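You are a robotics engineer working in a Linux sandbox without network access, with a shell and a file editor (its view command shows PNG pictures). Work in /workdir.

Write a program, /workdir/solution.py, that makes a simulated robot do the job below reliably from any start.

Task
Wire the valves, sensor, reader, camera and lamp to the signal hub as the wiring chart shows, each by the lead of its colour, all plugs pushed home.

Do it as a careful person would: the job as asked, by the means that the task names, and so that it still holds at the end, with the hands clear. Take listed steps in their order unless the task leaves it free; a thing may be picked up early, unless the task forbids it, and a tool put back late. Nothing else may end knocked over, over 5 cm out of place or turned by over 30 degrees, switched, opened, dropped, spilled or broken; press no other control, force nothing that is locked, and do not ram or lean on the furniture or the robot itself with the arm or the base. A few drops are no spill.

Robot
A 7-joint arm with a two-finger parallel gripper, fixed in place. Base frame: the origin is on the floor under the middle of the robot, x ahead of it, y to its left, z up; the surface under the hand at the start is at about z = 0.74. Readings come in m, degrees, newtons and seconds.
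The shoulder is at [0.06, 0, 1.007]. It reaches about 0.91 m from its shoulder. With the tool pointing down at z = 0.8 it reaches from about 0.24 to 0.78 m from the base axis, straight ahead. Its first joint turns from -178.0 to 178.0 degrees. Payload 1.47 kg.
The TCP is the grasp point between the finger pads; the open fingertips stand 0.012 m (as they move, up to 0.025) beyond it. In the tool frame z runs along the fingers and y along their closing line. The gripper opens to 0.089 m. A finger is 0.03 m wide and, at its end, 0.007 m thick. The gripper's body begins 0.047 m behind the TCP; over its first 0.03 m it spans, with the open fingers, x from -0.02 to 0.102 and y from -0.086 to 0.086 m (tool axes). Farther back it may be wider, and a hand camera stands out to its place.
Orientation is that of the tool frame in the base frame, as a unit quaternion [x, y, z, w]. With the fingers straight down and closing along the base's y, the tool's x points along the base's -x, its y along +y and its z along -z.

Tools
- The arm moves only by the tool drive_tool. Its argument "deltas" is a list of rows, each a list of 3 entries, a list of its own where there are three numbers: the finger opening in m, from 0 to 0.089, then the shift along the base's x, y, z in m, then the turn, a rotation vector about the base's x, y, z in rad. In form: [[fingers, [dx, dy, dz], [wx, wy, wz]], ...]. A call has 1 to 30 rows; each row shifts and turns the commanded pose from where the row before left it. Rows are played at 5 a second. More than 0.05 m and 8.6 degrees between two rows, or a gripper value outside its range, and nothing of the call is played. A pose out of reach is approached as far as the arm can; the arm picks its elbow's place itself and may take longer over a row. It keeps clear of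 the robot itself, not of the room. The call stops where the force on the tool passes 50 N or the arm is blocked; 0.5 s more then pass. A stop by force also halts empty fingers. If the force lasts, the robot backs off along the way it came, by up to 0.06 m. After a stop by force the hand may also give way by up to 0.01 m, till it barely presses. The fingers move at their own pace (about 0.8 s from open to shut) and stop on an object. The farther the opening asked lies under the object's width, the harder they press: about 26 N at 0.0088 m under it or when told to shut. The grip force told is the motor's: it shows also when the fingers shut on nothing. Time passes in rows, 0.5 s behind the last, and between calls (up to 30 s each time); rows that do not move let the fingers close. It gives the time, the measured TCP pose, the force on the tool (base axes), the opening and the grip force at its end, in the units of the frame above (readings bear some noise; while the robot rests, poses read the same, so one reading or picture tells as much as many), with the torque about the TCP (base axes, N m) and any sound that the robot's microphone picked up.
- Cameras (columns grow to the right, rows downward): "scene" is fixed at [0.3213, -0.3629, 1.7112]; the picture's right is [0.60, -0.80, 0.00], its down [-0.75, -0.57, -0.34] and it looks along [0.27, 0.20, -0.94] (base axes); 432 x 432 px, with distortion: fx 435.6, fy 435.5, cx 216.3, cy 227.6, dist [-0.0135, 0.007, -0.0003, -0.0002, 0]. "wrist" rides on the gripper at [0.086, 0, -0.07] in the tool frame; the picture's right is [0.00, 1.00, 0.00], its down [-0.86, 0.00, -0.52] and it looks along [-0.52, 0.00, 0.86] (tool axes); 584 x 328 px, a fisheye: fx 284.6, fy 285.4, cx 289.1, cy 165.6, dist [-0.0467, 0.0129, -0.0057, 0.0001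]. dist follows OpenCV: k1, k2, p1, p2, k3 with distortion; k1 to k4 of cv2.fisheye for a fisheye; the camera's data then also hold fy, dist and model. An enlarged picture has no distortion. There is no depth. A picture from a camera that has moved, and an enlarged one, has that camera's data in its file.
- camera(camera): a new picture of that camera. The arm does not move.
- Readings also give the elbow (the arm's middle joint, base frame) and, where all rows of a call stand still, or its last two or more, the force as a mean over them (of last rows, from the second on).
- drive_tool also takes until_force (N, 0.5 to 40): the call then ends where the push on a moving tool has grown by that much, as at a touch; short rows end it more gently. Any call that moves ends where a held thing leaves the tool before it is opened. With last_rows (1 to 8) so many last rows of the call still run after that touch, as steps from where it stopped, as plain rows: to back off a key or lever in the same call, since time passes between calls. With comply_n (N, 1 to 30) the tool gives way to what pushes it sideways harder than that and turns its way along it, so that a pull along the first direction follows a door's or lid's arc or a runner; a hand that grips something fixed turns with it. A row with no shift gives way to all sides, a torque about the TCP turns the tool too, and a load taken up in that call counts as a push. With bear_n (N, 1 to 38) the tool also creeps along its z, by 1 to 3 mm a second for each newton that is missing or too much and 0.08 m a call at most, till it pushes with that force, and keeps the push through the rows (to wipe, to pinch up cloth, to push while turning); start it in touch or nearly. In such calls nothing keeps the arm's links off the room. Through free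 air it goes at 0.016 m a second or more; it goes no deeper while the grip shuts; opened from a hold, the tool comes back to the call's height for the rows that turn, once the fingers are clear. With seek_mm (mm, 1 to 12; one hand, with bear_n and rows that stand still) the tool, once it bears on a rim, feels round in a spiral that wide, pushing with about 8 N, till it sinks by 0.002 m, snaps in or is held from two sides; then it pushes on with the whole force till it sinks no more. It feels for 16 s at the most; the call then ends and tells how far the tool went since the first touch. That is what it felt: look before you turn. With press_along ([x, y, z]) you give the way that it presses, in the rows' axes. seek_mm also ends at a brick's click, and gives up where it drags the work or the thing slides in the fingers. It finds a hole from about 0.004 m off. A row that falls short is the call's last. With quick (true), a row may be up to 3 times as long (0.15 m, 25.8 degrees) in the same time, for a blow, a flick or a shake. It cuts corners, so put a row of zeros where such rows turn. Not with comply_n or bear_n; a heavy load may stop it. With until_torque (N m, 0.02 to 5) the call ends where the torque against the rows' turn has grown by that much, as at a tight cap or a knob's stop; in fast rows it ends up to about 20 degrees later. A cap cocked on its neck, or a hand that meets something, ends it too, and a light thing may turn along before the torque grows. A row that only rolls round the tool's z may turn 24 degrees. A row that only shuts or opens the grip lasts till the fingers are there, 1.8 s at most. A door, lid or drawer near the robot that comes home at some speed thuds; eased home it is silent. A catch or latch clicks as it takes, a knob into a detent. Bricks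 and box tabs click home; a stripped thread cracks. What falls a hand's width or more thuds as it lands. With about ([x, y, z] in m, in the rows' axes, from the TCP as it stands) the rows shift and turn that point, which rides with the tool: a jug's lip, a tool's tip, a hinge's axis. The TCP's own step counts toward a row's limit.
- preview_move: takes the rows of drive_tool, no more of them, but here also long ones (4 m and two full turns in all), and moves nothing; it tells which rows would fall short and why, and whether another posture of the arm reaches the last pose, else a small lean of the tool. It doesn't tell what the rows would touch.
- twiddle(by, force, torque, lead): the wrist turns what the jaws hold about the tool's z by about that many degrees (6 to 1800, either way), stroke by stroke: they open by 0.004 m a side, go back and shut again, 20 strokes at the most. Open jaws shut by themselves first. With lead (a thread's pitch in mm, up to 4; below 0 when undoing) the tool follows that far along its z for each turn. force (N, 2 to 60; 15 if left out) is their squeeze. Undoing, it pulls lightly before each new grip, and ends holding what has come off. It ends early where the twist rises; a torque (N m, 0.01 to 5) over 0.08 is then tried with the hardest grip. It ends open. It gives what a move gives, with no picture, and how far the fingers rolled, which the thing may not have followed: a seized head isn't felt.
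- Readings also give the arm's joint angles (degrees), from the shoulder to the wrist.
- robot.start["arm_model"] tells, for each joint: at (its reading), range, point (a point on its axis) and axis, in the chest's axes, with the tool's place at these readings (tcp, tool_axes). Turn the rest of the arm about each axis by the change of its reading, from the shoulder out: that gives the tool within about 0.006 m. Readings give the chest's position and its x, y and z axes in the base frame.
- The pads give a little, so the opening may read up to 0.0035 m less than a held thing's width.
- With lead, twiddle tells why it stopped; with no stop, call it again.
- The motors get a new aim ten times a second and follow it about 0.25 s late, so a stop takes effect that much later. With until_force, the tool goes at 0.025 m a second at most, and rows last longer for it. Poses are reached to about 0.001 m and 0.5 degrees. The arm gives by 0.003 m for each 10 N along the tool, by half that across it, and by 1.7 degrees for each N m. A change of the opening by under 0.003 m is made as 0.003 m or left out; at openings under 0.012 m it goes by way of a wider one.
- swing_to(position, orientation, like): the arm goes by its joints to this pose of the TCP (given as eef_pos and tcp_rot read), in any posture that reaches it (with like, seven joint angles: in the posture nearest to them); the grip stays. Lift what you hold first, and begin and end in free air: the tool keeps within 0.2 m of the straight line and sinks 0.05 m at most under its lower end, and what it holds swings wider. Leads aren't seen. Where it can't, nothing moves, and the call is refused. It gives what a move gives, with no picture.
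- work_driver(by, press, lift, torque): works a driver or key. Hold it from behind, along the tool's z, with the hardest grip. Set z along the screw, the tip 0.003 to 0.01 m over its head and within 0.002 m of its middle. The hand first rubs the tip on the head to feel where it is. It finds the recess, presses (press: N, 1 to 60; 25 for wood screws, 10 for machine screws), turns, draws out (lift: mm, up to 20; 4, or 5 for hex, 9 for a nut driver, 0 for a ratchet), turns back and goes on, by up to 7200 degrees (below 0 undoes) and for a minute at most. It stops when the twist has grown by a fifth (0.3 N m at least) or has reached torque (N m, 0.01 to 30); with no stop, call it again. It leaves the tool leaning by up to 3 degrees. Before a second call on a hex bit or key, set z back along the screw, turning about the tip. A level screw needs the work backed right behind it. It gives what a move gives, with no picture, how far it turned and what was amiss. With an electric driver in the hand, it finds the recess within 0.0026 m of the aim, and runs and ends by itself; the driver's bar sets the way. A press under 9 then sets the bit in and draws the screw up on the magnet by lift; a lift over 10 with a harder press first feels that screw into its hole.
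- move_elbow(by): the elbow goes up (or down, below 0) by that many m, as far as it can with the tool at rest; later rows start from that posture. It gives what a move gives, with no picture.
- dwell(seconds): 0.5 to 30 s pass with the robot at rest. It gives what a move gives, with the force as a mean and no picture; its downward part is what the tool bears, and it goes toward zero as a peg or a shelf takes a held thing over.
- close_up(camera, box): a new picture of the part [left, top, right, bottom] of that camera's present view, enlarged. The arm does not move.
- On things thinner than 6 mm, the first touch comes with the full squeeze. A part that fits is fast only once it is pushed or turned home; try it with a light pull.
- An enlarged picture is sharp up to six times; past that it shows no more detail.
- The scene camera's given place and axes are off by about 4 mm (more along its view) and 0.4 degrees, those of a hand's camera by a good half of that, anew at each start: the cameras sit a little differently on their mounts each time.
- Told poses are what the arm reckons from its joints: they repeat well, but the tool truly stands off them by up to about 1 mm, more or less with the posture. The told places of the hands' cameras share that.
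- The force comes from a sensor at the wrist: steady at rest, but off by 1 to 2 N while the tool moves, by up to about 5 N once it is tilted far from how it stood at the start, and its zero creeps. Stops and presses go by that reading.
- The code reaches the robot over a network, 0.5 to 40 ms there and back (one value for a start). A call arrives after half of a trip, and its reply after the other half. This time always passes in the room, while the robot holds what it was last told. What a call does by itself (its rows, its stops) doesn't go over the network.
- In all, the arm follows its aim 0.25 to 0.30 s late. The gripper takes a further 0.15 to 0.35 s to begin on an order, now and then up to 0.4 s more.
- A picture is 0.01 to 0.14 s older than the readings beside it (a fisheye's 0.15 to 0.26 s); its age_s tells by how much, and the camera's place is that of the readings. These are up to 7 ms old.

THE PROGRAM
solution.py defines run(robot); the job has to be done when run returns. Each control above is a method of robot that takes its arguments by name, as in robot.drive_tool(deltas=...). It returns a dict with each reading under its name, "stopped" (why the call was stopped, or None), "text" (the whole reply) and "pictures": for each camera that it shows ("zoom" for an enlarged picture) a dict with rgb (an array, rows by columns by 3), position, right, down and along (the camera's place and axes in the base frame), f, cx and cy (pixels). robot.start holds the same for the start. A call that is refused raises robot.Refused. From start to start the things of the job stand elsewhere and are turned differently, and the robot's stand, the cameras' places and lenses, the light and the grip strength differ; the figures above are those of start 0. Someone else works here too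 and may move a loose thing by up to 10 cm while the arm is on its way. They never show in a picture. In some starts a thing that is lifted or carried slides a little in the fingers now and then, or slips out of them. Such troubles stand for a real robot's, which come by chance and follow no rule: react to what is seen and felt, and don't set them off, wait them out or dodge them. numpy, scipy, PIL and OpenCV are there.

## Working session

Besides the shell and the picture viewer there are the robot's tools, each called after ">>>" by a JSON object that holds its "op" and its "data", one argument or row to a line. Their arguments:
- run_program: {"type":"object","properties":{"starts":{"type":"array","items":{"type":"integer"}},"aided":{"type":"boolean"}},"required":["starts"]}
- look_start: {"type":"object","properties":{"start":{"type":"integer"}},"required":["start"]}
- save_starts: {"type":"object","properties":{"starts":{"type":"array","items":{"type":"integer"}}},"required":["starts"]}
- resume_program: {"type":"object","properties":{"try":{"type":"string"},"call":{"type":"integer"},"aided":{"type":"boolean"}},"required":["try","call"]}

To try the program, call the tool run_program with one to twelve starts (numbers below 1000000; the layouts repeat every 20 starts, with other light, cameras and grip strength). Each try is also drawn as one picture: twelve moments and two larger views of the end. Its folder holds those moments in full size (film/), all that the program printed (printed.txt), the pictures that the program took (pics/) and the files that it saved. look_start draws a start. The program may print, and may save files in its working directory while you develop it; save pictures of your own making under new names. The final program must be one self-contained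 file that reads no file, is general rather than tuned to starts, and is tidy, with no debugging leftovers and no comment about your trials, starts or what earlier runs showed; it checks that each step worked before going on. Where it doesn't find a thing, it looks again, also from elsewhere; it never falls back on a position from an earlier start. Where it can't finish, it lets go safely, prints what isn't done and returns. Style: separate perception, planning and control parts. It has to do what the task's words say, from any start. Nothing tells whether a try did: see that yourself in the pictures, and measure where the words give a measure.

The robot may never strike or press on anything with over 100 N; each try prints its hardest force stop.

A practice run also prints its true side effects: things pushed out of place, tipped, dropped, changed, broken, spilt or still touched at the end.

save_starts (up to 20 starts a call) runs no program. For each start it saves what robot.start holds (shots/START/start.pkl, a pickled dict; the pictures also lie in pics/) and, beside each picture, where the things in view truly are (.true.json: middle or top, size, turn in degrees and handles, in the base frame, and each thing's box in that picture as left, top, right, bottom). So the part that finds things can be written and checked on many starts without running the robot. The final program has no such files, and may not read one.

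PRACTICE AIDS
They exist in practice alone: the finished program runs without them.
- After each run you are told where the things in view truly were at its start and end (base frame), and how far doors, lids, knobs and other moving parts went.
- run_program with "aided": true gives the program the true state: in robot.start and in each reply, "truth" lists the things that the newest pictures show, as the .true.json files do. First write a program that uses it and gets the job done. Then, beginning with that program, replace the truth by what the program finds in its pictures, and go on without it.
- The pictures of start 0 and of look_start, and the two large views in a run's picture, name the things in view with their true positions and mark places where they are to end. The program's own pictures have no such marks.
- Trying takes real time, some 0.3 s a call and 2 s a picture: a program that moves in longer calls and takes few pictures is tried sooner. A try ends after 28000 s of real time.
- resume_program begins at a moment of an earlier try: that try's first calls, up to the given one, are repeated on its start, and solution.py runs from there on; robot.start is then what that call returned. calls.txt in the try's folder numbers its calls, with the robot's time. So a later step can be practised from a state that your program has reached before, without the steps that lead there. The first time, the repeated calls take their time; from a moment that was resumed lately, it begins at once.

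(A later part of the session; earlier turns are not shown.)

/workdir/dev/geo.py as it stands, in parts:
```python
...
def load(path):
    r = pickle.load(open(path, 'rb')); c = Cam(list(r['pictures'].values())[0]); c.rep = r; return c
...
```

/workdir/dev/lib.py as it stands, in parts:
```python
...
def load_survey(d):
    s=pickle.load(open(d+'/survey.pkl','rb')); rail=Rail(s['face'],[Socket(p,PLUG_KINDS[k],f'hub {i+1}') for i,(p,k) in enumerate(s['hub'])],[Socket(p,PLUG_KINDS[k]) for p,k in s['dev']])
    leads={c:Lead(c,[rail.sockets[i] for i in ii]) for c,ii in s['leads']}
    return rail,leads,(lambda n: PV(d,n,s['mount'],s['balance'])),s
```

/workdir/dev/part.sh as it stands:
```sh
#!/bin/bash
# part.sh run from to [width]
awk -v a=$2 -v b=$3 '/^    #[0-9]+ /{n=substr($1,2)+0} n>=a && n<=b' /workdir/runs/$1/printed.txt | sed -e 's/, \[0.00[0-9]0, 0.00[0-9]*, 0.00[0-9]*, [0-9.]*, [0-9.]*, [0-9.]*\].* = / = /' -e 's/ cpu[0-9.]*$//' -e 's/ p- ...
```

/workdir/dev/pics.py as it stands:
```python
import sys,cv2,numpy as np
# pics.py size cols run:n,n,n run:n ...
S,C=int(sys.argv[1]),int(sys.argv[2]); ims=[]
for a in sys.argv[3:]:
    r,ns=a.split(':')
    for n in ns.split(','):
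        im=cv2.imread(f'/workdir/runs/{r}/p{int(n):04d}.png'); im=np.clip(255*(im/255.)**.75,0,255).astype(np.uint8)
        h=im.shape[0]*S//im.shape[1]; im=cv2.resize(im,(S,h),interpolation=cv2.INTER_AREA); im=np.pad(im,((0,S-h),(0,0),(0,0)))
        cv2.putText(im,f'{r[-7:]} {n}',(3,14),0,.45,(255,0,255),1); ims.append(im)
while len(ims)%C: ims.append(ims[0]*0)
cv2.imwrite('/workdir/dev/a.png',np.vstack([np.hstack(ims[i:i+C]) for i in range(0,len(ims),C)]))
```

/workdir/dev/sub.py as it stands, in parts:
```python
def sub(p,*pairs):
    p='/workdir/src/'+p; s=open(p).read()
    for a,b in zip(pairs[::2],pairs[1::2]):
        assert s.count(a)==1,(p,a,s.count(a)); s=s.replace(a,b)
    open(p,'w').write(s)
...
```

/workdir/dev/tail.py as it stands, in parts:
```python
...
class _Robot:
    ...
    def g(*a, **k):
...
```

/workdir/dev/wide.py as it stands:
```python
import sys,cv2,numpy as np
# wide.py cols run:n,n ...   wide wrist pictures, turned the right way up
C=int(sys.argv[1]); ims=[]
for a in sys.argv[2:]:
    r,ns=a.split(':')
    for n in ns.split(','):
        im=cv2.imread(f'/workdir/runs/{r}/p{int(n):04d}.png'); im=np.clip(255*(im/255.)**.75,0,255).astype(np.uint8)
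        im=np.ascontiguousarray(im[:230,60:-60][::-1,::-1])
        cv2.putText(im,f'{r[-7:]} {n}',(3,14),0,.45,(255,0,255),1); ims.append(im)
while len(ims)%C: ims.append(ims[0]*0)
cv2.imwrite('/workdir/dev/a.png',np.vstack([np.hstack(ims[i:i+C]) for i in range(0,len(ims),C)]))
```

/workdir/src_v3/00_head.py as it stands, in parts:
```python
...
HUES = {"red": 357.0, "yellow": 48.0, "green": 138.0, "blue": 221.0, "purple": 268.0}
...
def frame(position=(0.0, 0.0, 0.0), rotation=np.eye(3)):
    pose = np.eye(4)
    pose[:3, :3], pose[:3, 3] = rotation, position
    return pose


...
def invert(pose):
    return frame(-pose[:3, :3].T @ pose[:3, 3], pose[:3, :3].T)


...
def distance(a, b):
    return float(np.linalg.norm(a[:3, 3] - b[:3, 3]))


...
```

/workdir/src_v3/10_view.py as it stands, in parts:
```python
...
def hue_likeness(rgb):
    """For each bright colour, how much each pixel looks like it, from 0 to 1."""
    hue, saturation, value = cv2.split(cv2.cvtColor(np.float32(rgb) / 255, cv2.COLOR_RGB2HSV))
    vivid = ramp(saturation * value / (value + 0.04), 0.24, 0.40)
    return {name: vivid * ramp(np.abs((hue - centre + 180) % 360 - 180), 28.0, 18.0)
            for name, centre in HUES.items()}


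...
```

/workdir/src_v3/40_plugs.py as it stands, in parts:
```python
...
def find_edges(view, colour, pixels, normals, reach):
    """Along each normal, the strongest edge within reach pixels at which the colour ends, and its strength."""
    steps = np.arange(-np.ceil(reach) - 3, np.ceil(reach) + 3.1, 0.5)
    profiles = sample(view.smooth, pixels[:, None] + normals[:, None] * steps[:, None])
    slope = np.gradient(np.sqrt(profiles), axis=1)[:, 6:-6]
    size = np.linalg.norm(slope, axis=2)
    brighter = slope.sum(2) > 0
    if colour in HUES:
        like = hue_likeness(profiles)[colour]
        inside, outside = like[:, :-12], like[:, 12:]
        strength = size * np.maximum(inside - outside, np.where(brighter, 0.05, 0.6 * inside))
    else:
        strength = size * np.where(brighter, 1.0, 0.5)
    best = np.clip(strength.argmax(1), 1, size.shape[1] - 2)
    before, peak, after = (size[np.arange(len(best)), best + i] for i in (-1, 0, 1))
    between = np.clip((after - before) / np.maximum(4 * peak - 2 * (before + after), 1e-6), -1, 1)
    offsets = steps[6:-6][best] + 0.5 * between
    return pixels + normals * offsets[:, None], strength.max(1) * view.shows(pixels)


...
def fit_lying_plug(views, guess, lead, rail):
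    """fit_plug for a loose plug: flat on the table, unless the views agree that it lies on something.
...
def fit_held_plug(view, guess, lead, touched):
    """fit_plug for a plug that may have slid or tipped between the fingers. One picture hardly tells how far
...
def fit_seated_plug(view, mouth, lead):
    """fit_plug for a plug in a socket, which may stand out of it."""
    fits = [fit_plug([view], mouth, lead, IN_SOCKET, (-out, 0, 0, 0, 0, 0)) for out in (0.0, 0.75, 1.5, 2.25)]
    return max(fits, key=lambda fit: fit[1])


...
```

View /workdir/dev/a.png

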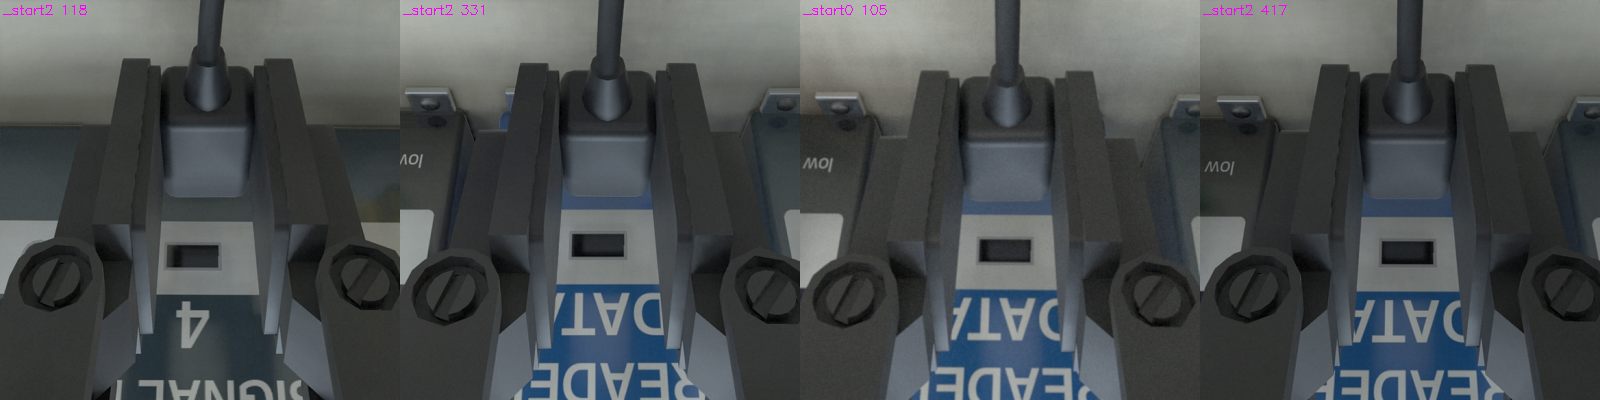

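```bash
cd /workdir/dev; cat ../src/10_view.py | sed -n 1,93p; python - <<'EOF'
import pickle
t=pickle.load(open('/workdir/runs/013_start2/t0331.pkl','rb')); print([x for x in t if 'black' in x['name']])
EOF
```

```text
# ======================================================================================
# Perception: pictures
# ======================================================================================

class View:
    """A picture and the camera that took it. mount_error corrects the camera's told pose."""

    def __init__(self, picture, mount_error=np.zeros(6), balance=np.ones(3)):
        self.rgb = picture["rgb"].astype(np.float32) * np.float32(balance)
        axes = np.array([picture["right"], picture["down"], picture["along"]], float).T
        self.told = frame(picture["position"], Rotation.from_matrix(axes).as_matrix())
        self.pose = self.told @ nudge(mount_error)
        self.focal = np.array([picture["f"], picture.get("fy", picture["f"])], float)
        self.centre = np.array([picture["cx"], picture["cy"]], float)
        self.fisheye = np.array(picture["dist"], float) if picture.get("model") == "fisheye" else None
        self.size = np.array(self.rgb.shape[1::-1])

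    def smooth(self):
        return blur(self.rgb, 1.0)

    def scale(self, pose):
        """Pixels to a metre at a place."""
        return self.focal[0] / distance(self.pose, pose)

    def project(self, points, pose=None):
        pose = self.pose if pose is None else pose
        local = (np.asarray(points, float) - pose[:3, 3]) @ pose[:3, :3]
        if self.fisheye is None:
            return local[..., :2] / np.maximum(local[..., 2:], 1e-6) * self.focal + self.centre
        radius = np.hypot(local[..., 0], local[..., 1]) + 1e-12
        angle = np.arctan2(radius, local[..., 2])
        bent = angle * np.polyval([*self.fisheye[::-1], 1.0], np.minimum(angle, 1.3) ** 2)
        return local[..., :2] * (bent / radius)[..., None] * self.focal + self.centre

    def shows(self, pixels, margin=1.0):
        inside = ((pixels >= margin) & (pixels <= self.size - 1 - margin)).all(-1)
        if self.fisheye is not None:
            inside &= np.linalg.norm((pixels - self.centre) / self.focal, axis=-1) < 0.95
        return inside

    def detail(self, plane, half_width, half_height):
        """Pixels to a metre on a patch of the y-z plane of a pose; none unless all of it shows."""
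        corners = [(0.0, y * half_width, z * half_height) for y, z in ((1, 1), (1, -1), (-1, -1), (-1, 1))]
        pixels = self.project(apply(plane, corners))
        area = cv2.contourArea(np.float32(pixels)) * self.shows(pixels).all()
        return np.sqrt(area / (4 * half_width * half_height))

    def resample(self, plane, columns, rows):
        """The picture as it would look on the y-z plane of a pose, and which of its pixels are seen."""
        y, z = np.meshgrid(columns, rows)
        pixels = self.project(apply(plane, np.stack([np.zeros_like(y), y, z], -1)))
        return sample(self.rgb, pixels), self.shows(pixels)


def sample(image, pixels):
    pixels = np.asarray(pixels, np.float32)
    return cv2.remap(image, pixels[..., 0], pixels[..., 1], cv2.INTER_LINEAR, borderMode=cv2.BORDER_REPLICATE)


def blur(image, sigma):
    return cv2.GaussianBlur(image, (0, 0), sigma)


def disc(diameter):
    size = int(diameter) | 1
    return cv2.getStructuringElement(cv2.MORPH_ELLIPSE, (size, size))


def ramp(value, low, high):
    return np.clip((value - low) / (high - low), 0.0, 1.0).astype(np.float32)


def hue_likeness(rgb):
    """For each bright colour, how much each pixel looks like it, from 0 to 1."""
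    hue, saturation, value = cv2.split(cv2.cvtColor(np.float32(rgb) / 255, cv2.COLOR_RGB2HSV))
    vivid = ramp(saturation * value / (value + 0.04), 0.24, 0.40)
    return {name: vivid * ramp(np.abs((hue - centre + 180) % 360 - 180), 28.0, 18.0)
            for name, centre in HUES.items()}


def colour_likeness(rgb, span):
    """hue_likeness plus black: dark against what lies within span pixels, and cooler than a shadow."""
    likeness = hue_likeness(rgb)
    grey = rgb.mean(-1)
    window = np.ones((int(span) | 1,) * 2, np.uint8)
    ground = cv2.morphologyEx(blur(grey, 1.0), cv2.MORPH_CLOSE, window)
    cool = (rgb[..., 2] - rgb[..., 0]) / (grey + 10)
    dark = ramp(grey / (ground + 1) - 1.2 * np.clip(cool, -0.1, 0.2), 0.62, 0.42)
    likeness["black"] = dark * (1 - np.max(list(likeness.values()), axis=0))
    return likeness


[{'name': 'black lead', 'centre': [0.56, -0.048, 0.749], 'corners': [[0.491, -0.072, 0.743], [0.641, -0.114, 0.771], [0.654, 0.02, 0.748], [0.497, -0.021, 0.742]], 'top_z': 0.771}, {'name': 'black plug', 'centre': [0.678, 0.025, 0.747], 'size': [0.019, 0.015, 0.052], 'yaw': -78.0, 'tilt': 90, 'foot_top_z': [0.74, 0.755]}, {'name': 'black plug', 'centre': [0.665, -0.113, 0.771], 'size': [0.019, 0.015, 0.052], 'yaw': -89.0, 'tilt': 90, 'foot_top_z': [0.764, 0.779]}]
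```

```bash
cd /workdir/dev; cat > t23.py <<'EOF'
from lib import *
import re
def pose_of(s):
    v=[float(x) for x in re.findall(r'-?\d+\.\d+',s)]
    return frame(np.array(v[:3])/1e3,Rotation.from_euler('ZYX',v[3:6],degrees=True).as_matrix())
cols=sys.argv[2].split(',')
for d in sorted(glob.glob(f'/workdir/runs/{sys.argv[1]}_start*')):
    rail,leads,V,s=load_survey(d); out=d[-7:]
    for l in open(d+'/printed.txt'):
        m=re.match(r'  fit_held_plug\[pic(\d+), (\(.*?\)), (\w+), (\w+)\] = \[(\(.*?\)), ([\d.]+)',l)
        if m and m.group(3) in cols:
            n=int(m.group(1)); g=pose_of(m.group(2)); old=invert(g)@pose_of(m.group(5))
            p,sh=fit_held_plug(V(n),g,leads[m.group(3)],m.group(4)=='True'); new=invert(g)@p
            pit=lambda p: np.degrees(np.arctan2(-p[2,0],p[0,0]))
            tt=[t for t in pickle.load(open(f'{d}/t{n:04d}.pkl','rb')) if t['name']==m.group(3)+' plug' and abs(t['centre'][1]-g[1,3])<.006 and t['centre'][2]>.76] if glob.glob(f'{d}/t{n:04d}.pkl') else []
            out+=f" | #{n} z{old[2,3]*1e3:.1f} p{pit(old):.1f} {float(m.group(6)):.2f}"+(f" -> z{new[2,3]*1e3:.1f} p{pit(new):.1f} {sh:.2f}" if abs(pit(new)-pit(old))>.7 or abs(new[2,3]-old[2,3])>.0003 else f' {sh:.2f}')+(f" T{tt[0]['tilt']}" if tt else '')
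    print(out)
EOF
python - <<'EOF'
from sub import *
print(open('/workdir/dev/sub.py').read())
EOF
```

```text
def sub(p,*pairs):
    p='/workdir/src/'+p; s=open(p).read()
    for a,b in zip(pairs[::2],pairs[1::2]):
        assert s.count(a)==1,(p,a,s.count(a)); s=s.replace(a,b)
    open(p,'w').write(s)
def between(p,a,b,new):
    p='/workdir/src/'+p; s=open(p).read(); i=s.index(a); j=s.index(b,i) if b else len(s)
    open(p,'w').write(s[:i]+new+s[j:])
```

```bash
cd /workdir/dev; python - <<'EOF'
from sub import *
sub('40_plugs.py','''    if colour in HUES:
        like = hue_likeness(profiles)[colour]
        inside, outside = like[:, :-12], like[:, 12:]
        strength = size * np.maximum(inside - outside, np.where(brighter, 0.05, 0.6 * inside))
    else:
        strength = size * np.where(brighter, 1.0, 0.5)
''','''    hues = hue_likeness(profiles)
    like = hues[colour] if colour in hues else 1 - np.max(list(hues.values()), axis=0)
    inside, outside = like[:, :-12], like[:, 12:]
    if colour in hues:
        strength = size * np.maximum(inside - outside, np.where(brighter, 0.05, 0.6 * inside))
    else:
        strength = size * inside * (np.where(brighter, 1.0, 0.5) + 2 * (1 - outside))
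''')
EOF
python t23.py 013 black
```

```text
_start0 | #105 z3.3 p-9.3 0.60 -> z-0.3 p-0.8 0.81 T90 | #361 z-0.5 p-0.9 0.85 0.85 T90 | #404 z-0.4 p-0.5 0.59 0.74 T90
_start1 | #169 z0.1 p-1.1 0.93 0.96 T90 | #337 z0.3 p-0.7 0.80 0.80 T90
start13 | #216 z0.7 p-1.6 0.91 0.97 T90 | #274 z0.1 p-2.1 0.97 0.97 T91
start14 | #87 z-0.1 p-0.7 0.88 0.93 T90 | #141 z0.2 p-1.2 0.91 0.90 T90
start18 | #133 z0.3 p-1.6 0.95 0.95 T90 | #654 z-3.0 p4.3 0.42 -> z-2.7 p3.7 0.53 T88 | #668 z-1.6 p-4.1 0.68 0.69 T93 | #719 z-0.4 p-0.9 0.95 0.98 T90 | #770 z0.1 p2.1 0.93 0.94 T87
start19 | #164 z0.3 p-1.0 0.91 0.92 T90 | #220 z0.5 p-1.0 0.86 0.87 T90
_start2 | #118 z-0.6 p-1.5 0.85 0.86 T90 | #331 z3.1 p-9.7 0.70 -> z-0.4 p-1.2 0.86 T90 | #417 z0.3 p-1.9 0.88 0.97 T90 | #476 z0.9 p-5.2 0.96 0.95 T93
_start3 | #136 z0.8 p-1.2 0.67 0.70 T92 | #192 z0.5 p-0.4 0.76 0.77 T90
_start5 | #351 z0.1 p-1.7 0.88 0.94 T90 | #405 z0.7 p-1.3 0.90 0.90 T90
_start6 | #130 z0.3 p-1.0 0.84 0.84 T90 | #173 z0.0 p-0.8 0.83 0.89 T90
_start8 | #88 z0.4 p-1.4 0.88 0.94 T90 | #142 z0.1 p-3.7 0.96 0.96 T92
_start9 | #116 z0.2 p-1.2 0.84 0.95 T90 | #144 z-0.1 p-1.7 0.89 0.90 T91
```

```bash
cd /workdir/dev; cat > t24.py <<'EOF'
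from lib import *
import re
def pose_of(s):
    v=[float(x) for x in re.findall(r'-?\d+\.\d+',s)]
    return frame(np.array(v[:3])/1e3,Rotation.from_euler('ZYX',v[3:6],degrees=True).as_matrix())
cols=sys.argv[2].split(',')
for d in sorted(glob.glob(f'/workdir/runs/{sys.argv[1]}_start*')):
    rail,leads,V,s=load_survey(d); out=d[-7:]
    for l in open(d+'/printed.txt'):
        m=re.match(r'  fit_lying_plug\[\[pic(\d+), pic(\d+), pic(\d+)\], (\(.*?\)), (\w+), Rail\] = \[(\(.*?\)), ([\d.]+)',l)
        if m and m.group(5) in cols:
            p,sh=fit_lying_plug([V(int(m.group(i))) for i in (1,2,3)],pose_of(m.group(4)),leads[m.group(5)],rail); old=pose_of(m.group(6))
            out+=f" L{m.group(1)}:{float(m.group(7)):.2f}>{sh:.2f}"+(f"({distance(p,old)*1e3:.1f})" if distance(p,old)>.0004 else '')
        m=re.match(r'  fit_seated_plug\[pic(\d+), (\(.*?\)), (\w+)\] = \[(\(.*?\)), ([\d.]+)',l)
        if m and m.group(3) in cols:
            p,sh=fit_seated_plug(V(int(m.group(1))),pose_of(m.group(2)),leads[m.group(3)]); old=pose_of(m.group(4))
            out+=f" S{m.group(1)}:{float(m.group(5)):.2f}>{sh:.2f}"+(f"({distance(p,old)*1e3:.1f})" if distance(p,old)>.0004 else '')
    print(out.replace('0.','.'))
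EOF
python t24.py 013 black
```

```text
_start0 L95:.79>.79 L351:.86>.86 S372:.99>.99 L394:.58>.59 S415:.99>.99 S475:.99>.99 S481:.97>.97 S519:.99>.99 S525:.97>.97 S563:.99>.99 S569:.97>.97
_start1 L159:.96>.96 S180:.99>.99 L327:.96>.96 S349:.99>.99 S436:.99>.99 S442:.94>.95
start13 L206:.95>.94 S227:.89>.89 L264:.95>.95 S285:.99>.99 S435:.86>.86 S441:.99>.99
start14 L77:.95>.95 S98:.98>.99 L131:.95>.95 S152:.99>.99 S392:.98>.98 S398:.99>.99
start18 L62:.94>.94 L123:.94>.94 S144:.99>.98 L279:.70>.71 L425:.83>.84 L437:.81>.79 L482:.08>.05(27.9) S517:.25>.23(1.9) S519:.24>.22(5.4) S544:.97>.97 L562:.13>.07(29.1) L621:.92>.92 L643:.45>.45 S681:.31>.31(11.0) S683:.29>.23(5.2) L709:.69>.70 S730:.99>.99 S754:.99>1.00 S762:.95>.95 S781:.98>.98
start19 L154:.93>.94 S175:.99>.99 L210:.95>.95 S232:.98>.98 S561:.99>1.00 S567:.98>.98
_start2 L108:.90>.89 L321:.95>.95 L407:.97>.97 S431:.99>.99 L466:1.00>1.00 S488:.99>.99 S522:.99>1.00 S528:.99>.99
_start3 L126:.97>.97 S147:.99>.99 L181:.95>.94 S203:.89>.90 S462:.95>.95 S468:.87>.87
_start5 L341:.97>.97 S362:.98>.98 L395:.97>.97 S416:.99>.99 S449:.99>.99 S455:.99>.99
_start6 L120:.94>.94 S141:.99>.99 L163:.93>.93 S184:.99>.99 S423:.90>.90 S429:.98>.98
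_start8 L78:.95>.94 S99:1.00>.99 L132:.94>.94 S153:1.00>1.00 S468:.99>.99 S493:.99>.98 S511:.99>.99 S517:.98>.98
_start9 L106:.97>.97 S128:.99>1.00 L134:.97>.97 S158:.99>.99 S408:.99>.99 S414:.97>.98
```

```bash
cd /workdir/dev; cat > t25.py <<'EOF'
from lib import *
import re,collections
def pose_of(s):
    v=[float(x) for x in re.findall(r'-?\d+\.\d+',s)]
    return frame(np.array(v[:3])/1e3,Rotation.from_euler('ZYX',v[3:6],degrees=True).as_matrix())
T=collections.Counter()
for d in sorted(glob.glob(f'/workdir/runs/{sys.argv[1]}_start*')):
    S=collections.defaultdict(list); j=None
    for l in open(d+'/printed.txt'):
        m=re.search(r' j\[ *(-?\d+)',l)
        if m: j='R' if int(m.group(1))<0 else 'L'
        m=re.match(r'  fit_seated_plug\[pic(\d+), (\(.*?\)), (\w+)\] = \[(\(.*?\)), ([\d.]+)',l)
        if m and float(m.group(5))>.55:
            s,p=pose_of(m.group(2)),pose_of(m.group(4)); g=-(invert(s)@p)[0,3]
            try: tt=[t for t in pickle.load(open(f'{d}/t{int(m.group(1)):04d}.pkl','rb')) if t['name']==m.group(3)+' plug' and abs(t['centre'][1]-s[1,3])<.006 and t['centre'][2]>.77]
            except: tt=[]
            S[(round(s[1,3]*1e3),m.group(3)[:3])].append(f"{g*1e3:.1f}{j}"+(f"@{tt[0]['centre'][0]*1e3-690:.0f}" if tt else ''))
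            if tt: T[m.group(3),round(tt[0]['centre'][0]*1e3)]+=1
    if len(sys.argv)>2 and d.split('start')[1] in sys.argv[2].split(','): print(d[-7:],' | '.join(k[1]+' '+' '.join(v) for k,v in sorted(S.items())))
print(sorted(T.items()))
EOF
python t25.py 013 0,2,8,18,1
```

```text
_start0 gre -1.5R@3 -1.8R@3 -2.8R@3 -2.2R@3 | pur -0.8L -0.3L@5 -0.8L@5 -0.3L@5 | bla -1.3L@3 -1.2L@3 -1.1L@3 -1.3L@3 | pur -0.5L 0.3L@5 0.4L@5 0.1L@5 | gre -0.6L@3 -0.7L@3 -0.4L@3 -0.3L@3 | bla -1.0L@3 -0.7L@3 -0.7L@3 -0.7L@3 | yel -0.4R@5 -0.0L@5 0.1L@5 0.3L@5 | red -0.9R@3 0.6L@3 -0.6L@3 -0.3L@3 -0.1L@3 | blu -0.7R@3 -0.1L@3 0.1L@3 -0.0L@3 | yel -0.1R@5 -0.5R@5 -0.0L@5 -0.0L@5 0.3L@5 | blu 0.4L@3 0.3L@3 0.1L@3 0.4L@3 | red -0.7R@3 0.2L@3 1.1L@3 -0.2L@3 0.3L@3
_start1 gre -0.9L@3 -1.5R@3 | pur -0.6L 0.7L | bla -0.3L@3 0.4L@2 | pur -0.0L 0.4L | gre -0.1L@3 -0.3L@3 | bla -0.5L@3 0.2L@3 | yel -0.2L@5 0.1L@5 | red -0.2L@3 0.1L@3 | blu -0.2L@3 0.3L@3 | yel -0.1L@5 -0.0L@5 | blu -0.3L@3 -0.2L@3 | red -0.0L@3 -0.1L@3
start18 gre -0.8R@3 -1.9R@3 -1.6R@3 | pur -0.8R 2.7R -0.4R 1.4L 0.1L | bla -0.4L@3 -0.3L@3 | pur -0.5L 1.1L 0.6L | gre 0.0L@3 -0.0L@3 0.1L@3 | bla -0.6L@3 -0.0L@3 1.1L@3 -0.7L@3 | yel 0.3L@5 0.8L@5 0.9L@5 | red -0.1L@3 0.1L@3 0.4L@3 | blu -0.4L@3 -0.0L@3 0.2L@3 | yel -0.2L@5 -0.2L@5 0.4L@5 | blu 0.2L@3 -0.2L@3 -0.0L@3 | red -0.1L@3 -0.1L@3 0.0L@3
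_start2 gre -0.0L@3 0.5L@3 | pur 1.6L 0.7L | bla 0.1L@3 0.5L@3 | pur -0.1L -0.1L | gre -0.0L@3 -0.7L@3 | bla 0.3L@3 -0.5L@3 | yel 0.1R@5 -0.5L@5 | red -0.7R@3 -0.8L@3 | blu -0.6R@3 -1.6L@3 | yel -1.8R@5 -1.3L@5 | blu -1.9R@3 -2.5R@3 | red -2.5R@3 -2.3L@3
_start8 gre -0.5L@3 -0.3L@3 -1.2L@3 | pur -1.0L 0.1L 0.3L | bla -0.5L@3 -0.4L@3 0.0L@3 | pur -0.4L -0.0L 0.1L | gre -0.4L@3 1.2L@3 -0.5L@3 -0.2L@3 | bla -1.0L@3 -0.2L@3 -0.8L@3 | yel -0.1R@5 -0.1L@5 -0.3L@5 | red -0.5R@3 -1.0L@3 -1.8L@3 | blu -0.7R@3 -0.8L@3 -0.6L@3 | yel -0.8L@5 -2.2L@5 -0.7L@5 | blu -0.8L@3 -1.1L@3 -0.8L@3 | red -1.1R@3 -0.8L@3 -0.7L@3
[(('black', 692), 3), (('black', 693), 53), (('blue', 693), 57), (('green', 693), 57), (('purple', 695), 7), (('red', 693), 58), (('yellow', 695), 57)]
```

```bash
cd /workdir/dev; ./part.sh 013_start18 568 584 190 | grep -v -e STATE | cut -c1-170; ./part.sh 013_start18 692 701 190 | grep -v -e STATE -e find_plugs| cut -c1-170; python wide.py 2 013_start18:577,687,703 ; cp a.png b.png;  python pics.py 390 3 013_start18:691,693,695; python -c "
import cv2,numpy as np
a=cv2.imread('a.png');b=cv2.imread('b.png');w=max(a.shape[1],b.shape[1])
cv2.imwrite('a.png',np.vstack([np.pad(x,((0,0),(0,w-x.shape[1]),(0,0))) for x in (b,a)]))"
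```

```text
#568 3 (683.4,-243.9,801.3 y-0.1 p-17.0 r0.1) F[-0.04  0.58 -0.23] o19.2 
> withdraw [] [1899s]
#569 2 {'until_force': 25.0} (662.0,-244.1,801.4 y-0.2 p-17.0 r0.0) F[ 0.4 -0.3 -0.3] o19.2 heard: pop
> lay [(671.5,-352.2,746.8 y-31.9), 0.0680] [1902s]
#570 13 {'until_force': 6.0} (647.8,-337.8,829.7 y-31.6 p-17.1 r0.0) F[ 0.3 -0.3 -0.8] o19.2 
#571 13 {'until_force': 3.0} (648.5,-338.0,782.7 y-31.6 p-17.1 r0.0) F[ 0.3 -0.4  0.2] o19.2 stopped in row 12: the force on the tool changed by as much as was asked; the
> __exit__ [None, None, None] [1929s]
#572 3 (648.5,-338.0,782.8 y-32.1 p-17.1 r0.0) F[ 0.33 -0.34 -0.15] o26.7 
#573 5 (631.7,-328.1,845.1 y-32.1 p-17.1 r0.1) F[ 0.4 -0.5 -0.7] o26.7 
> advance [6] [1937s]
  PLAN purH6(672,-353,-32) blaD(700,-240,30) c0.37 THREAT black@(700.2,-239.9,746.8 y30.1)->D
> look_down [[ 0.7   -0.24   0.747]] [1937s]
#574 6 (658.0,-237.5,923.7 y-19.9 p-0.1 r-0.3) F[-0.17  0.52 -0.37] o30.0 
#575 camera 0 1.7s TRUE 
  find_plugs purple [[0.8741, (665.4,-361.5,746.8 y-41.9)], [0.5132, (721.6,-406.7,746.8 y0.1)]]
  look_down = TableMap
  PLAN purH6(665,-362,-42) blaD(684,-331,-36) c0.04 
> look_down [[ 0.665 -0.362  0.747]] [1942s]
#576 6 (656.5,-357.9,925.0 y-28.4 p-0.4 r0.4) F[ 0.37 -0.24 -0.39] o30.0 
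#577 camera 0 1.6s TRUE 
  find_plugs purple [[0.8698, (669.5,-357.0,746.8 y-35.9)], [0.5184, (723.6,-390.5,746.8 y0.1)], [0.5130, (704.8,-392.5,746.8 y-17.9)]]
  look_down = TableMap
  PLAN purH6(669,-357,-36) blaD(684,-331,-36) c0.04 
> serve [purple@(669.5,-357.0,746.8 y-35.9)->H6, TableMap] [1948s]
> inspect [purple@(669.5,-357.0,746.8 y-35.9)->H6] [1948s]
#578 6 (629.3,-233.0,884.3 y-20.3 p-12.2 r0.1) F[ 0.15 -0.21 -0.67] o30.0 
#579 close_up 0 {'box': [111, 66, 257, 212]} 1.7s TRUE 
#580 5 (656.2,-344.0,915.9 y-27.8 p-0.1 r-0.3) F[ 0.17 -0.06 -0.26] o30.0 
#581 close_up 0 {'box': [217, 16, 367, 166]} 1.7s TRUE 
#582 5 (648.7,-342.3,841.6 y-36.0 p-11.9 r0.2) F[ 0.49 -0.51 -0.79] o30.0 
#583 close_up 0 {'box': [185, 0, 403, 218]} 1.7s TRUE 
  find_plugs purple [[0.8596, (667.4,-360.4,746.8 y-41.9)]]
  fit_lying_plug[[pic581, pic579, pic583], (667.4,-360.4,746.8 y-41.9), purple, Rail] = [(667.2,-358.5,750.3 y-39.2 p-2.0 r1.0), 0.3043]
Setback: the purple plug is not where it seemed to be.
  worst_cover[[red, blue, yellow, black, green, purple], purple@(669.5,-357.0,746.8 y-35.9)->H6, dict] = None
Setback: the purple plug cannot be taken as it lies.
> scan_table [] [1960s]
> look_down [[ 0.602 -0.384  0.779], 0.7200] [1960s]
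#584 5 (598.9,-381.8,924.2 y-32.4 p0.2 r-0.3) F[-0.31  0.13 -0.05] o30.0 
#692 6 (609.2,-336.6,916.2 y-31.1 p0.0 r0.1) F[-0.13  0.47 -1.03] o30.0 
#693 close_up 0 {'box': [189, 36, 335, 182]} 2.1s TRUE 
#694 10 (599.6,-366.2,842.2 y-83.8 p-12.3 r-0.1) F[ 0.47  0.21 -1.28] o30.0 
#695 close_up 0 {'box': [185, 0, 403, 218]} 2.2s TRUE 
  fit_lying_plug[[pic693, pic691, pic695], (598.6,-391.5,746.8 y-89.9), purple, Rail] = [(597.7,-390.3,750.9 y-89.7 p-1.2 r9.4), 0.4308]
  inspect = purple@(597.7,-390.3,750.9 y-89.7 p-1.2 r9.4) hang-green1.0 hang-purple1.0
  worst_cover[[red, blue, yellow, black, green, purple], purple@(597.7,-390.3,750.9 y-89.7 p-1.2 r9.4)->H6, dict] = [green, D]
  plan_grip[purple@(597.7,-390.3,750.9 y-89.7 p-1.2 r9.4) hang-green1.0 hang-purple1.0] = Grip((597.5,-361.0,770.1 y-89.7 p-10.0 r0.0) o31.0 t19.0 c0.22)
  plan_tow[purple@(597.7,-390.3,750.9 y-89.7 p-1.2 r9.4) hang-green1.0 hang-purple1.0] = Grip((597.5,-362.3,767.8 y-89.7) o31.0 t19.0 c0.10)
> plug_in [purple@(597.7,-390.3,750.9 y-89.7 p-1.2 r9.4)->H6, Grip((597.5,-361.0,770.1 y-89.7 p-10.0 r0.0) o31.0 t19.0 c0.22)] [2328s]
> take [(597.7,-390.3,750.9 y-89.7 p-1.2 r9.4), Grip((597.5,-361.0,770.1 y-89.7 p-10.0 r0.0) o31.0 t19.0 c0.22)] [2328s]
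#696 2 (597.9,-351.9,824.1 y-89.6 p-10.0 r-0.1) F[ 0.2  0.2 -1. ] o30.0 
#697 7 {'until_force': 4.0} (596.5,-356.6,791.2 y-89.6 p-10.0 r-0.1) F[ 0.2  0.5 -0.9] o30.0 
#698 8 {'until_force': 3.0} (597.5,-362.3,771.1 y-89.6 p-10.0 r-0.1) F[ 0.1  0.3 -1. ] o30.0 
#699 3 (597.4,-362.4,771.1 y-89.7 p-9.7 r0.3) F[ 0.03  0.31 -1.06] o15.3 
> __exit__ [type, Trouble, traceback] [2347s]
#700 3 (597.4,-362.4,771.1 y-89.7 p-9.7 r0.3) F[-0.01  0.31 -1.07] o22.8 
#701 5 (597.5,-351.2,835.5 y-89.7 p-9.7 r0.3) F[ 0.1  0.1 -1.2] o22.8 
Setback: the fingers did not shut on the purple plug alone.
> advance [6] [2352s]
  PLAN blaD(701,-319,-18) c0.00 
> look_down [[ 0.701 -0.319  0.747]] [2352s]
```

View /workdir/dev/a.png

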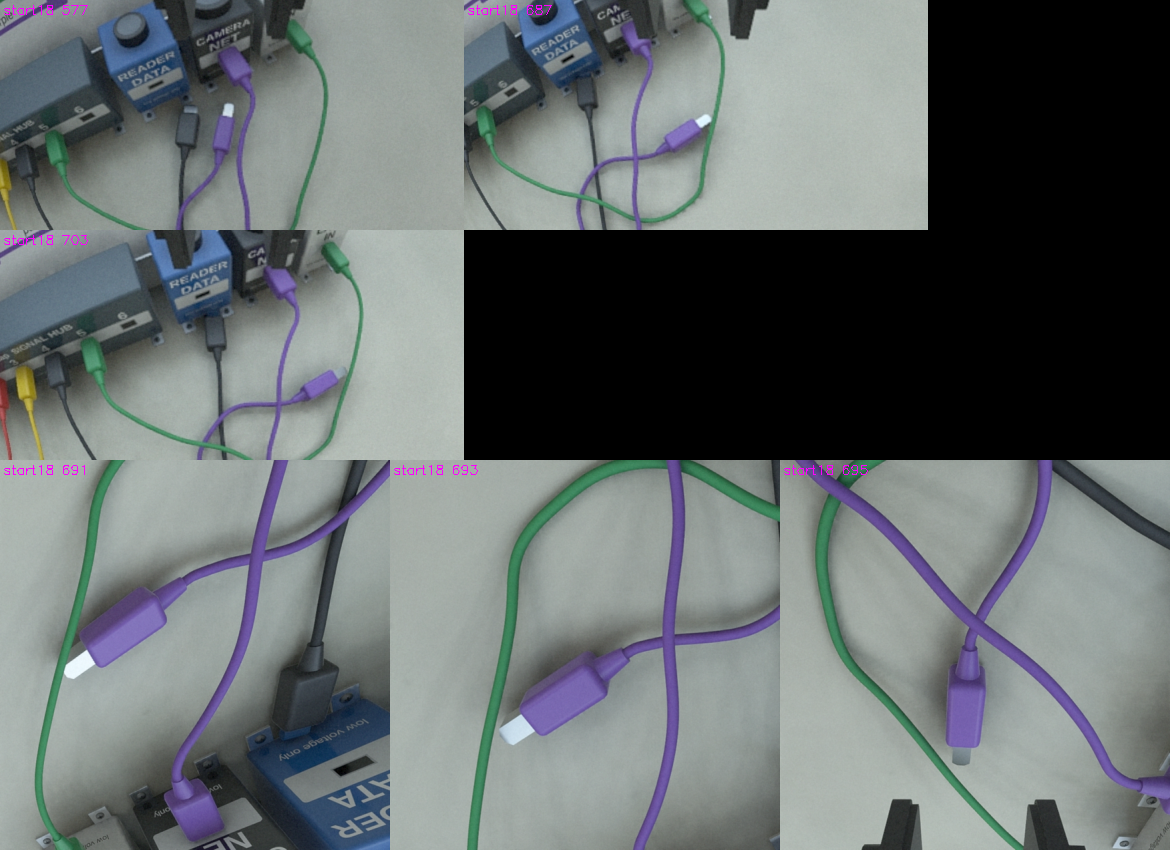

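```bash
cd /workdir/dev; cat > odd.py <<'EOF'
import re,sys,glob,numpy as np
for d in sorted(glob.glob(f'/workdir/runs/{sys.argv[1]}_start*')):
    ctx='';out=[];hist=[]
    for l in open(d+'/printed.txt'):
        if l.startswith('> '): ctx=l.split()[1]
        m=re.match(r'\s+#(\d+) .*F\[(.*?)\]',l)
        if m:
            F=np.array(m.group(2).split(),float)
            if ctx not in('push_home','withdraw','touch_housing'):
                if len(hist)>5 and np.linalg.norm(F-np.median(hist[-30:],0))>2.3 and 'stopped' not in l: out.append(f'#{m.group(1)} {ctx} {np.round(F-np.median(hist[-30:],0),1)}')
                hist.append(F)
            if 'heard' in l and not(ctx=='push_home' and 'snap' in l) and not (ctx=='withdraw' and 'pop' in l): out.append(f"#{m.group(1)} {ctx} {l[l.index('heard'):][:40].strip()}")
            if 'STOPPED' in l and ctx not in ('push_home','take','lay','touch_housing'): out.append(f"#{m.group(1)} {ctx} {l[l.index('STOPPED'):][:60].strip()}")
    print(d[-7:],' | '.join(out)[:600])
EOF
python odd.py 013; grep -L xxxx ../runs/013_start*/printed.txt | head -0; grep -h -i -o "left the[^|]*\|leaves[^|]*\|slid[^|]*" ../runs/0*/printed.txt | cut -c1-80 | sort | uniq -c | sort -rn | head; ls ../runs | tail -30 | tr '\n' ' '; ls *.py | tr '\n' ' '
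```

```text
_start0 #399 take [-1.8  0.5  2.4] | #400 take [-1.6 -0.5  2.2]
_start1 
start13 
start14 
start18 #474 __exit__ [-1.  -2.7 -1.5]
start19 
_start2 #130 withdraw STOPPED stopped in row 1: the force on the tool changed by a
_start3 #440 take [-2.5 -0.2  0. ] | #441 take [-2.3 -0.7  0.1]
_start5 
_start6 
_start8 
_start9 #155 __exit__ [-3.7 -1.5 -1. ]
      3 left the tool; the commanded pose is now the measured one STOPPED stopped in row
002_start0 003_start0 004_start0 005_start0 006_start0 007_start0 008_start0 009_start0 009_start4 009_start9 010_start1 010_start2 010_start5 011_start0 011_start1 011_start2 011_start5 012_start4 013_start0 013_start1 013_start13 013_start14 013_start18 013_start19 013_start2 013_start3 013_start5 013_start6 013_start8 013_start9 ba.py base.py fitplug.py geo.py kin.py layouts.py lib.py odd.py only_survey.py order.py over.py pics.py push.py sim.py sub.py t1.py t10.py t11.py t12.py t13.py t14.py t15.py t16.py t17.py t18.py t19.py t2.py t20.py t21.py t22.py t23.py t24.py t25.py t3.py t4.py t5.py t6.py t7.py t8.py t9.py tail.py wide.py 
```

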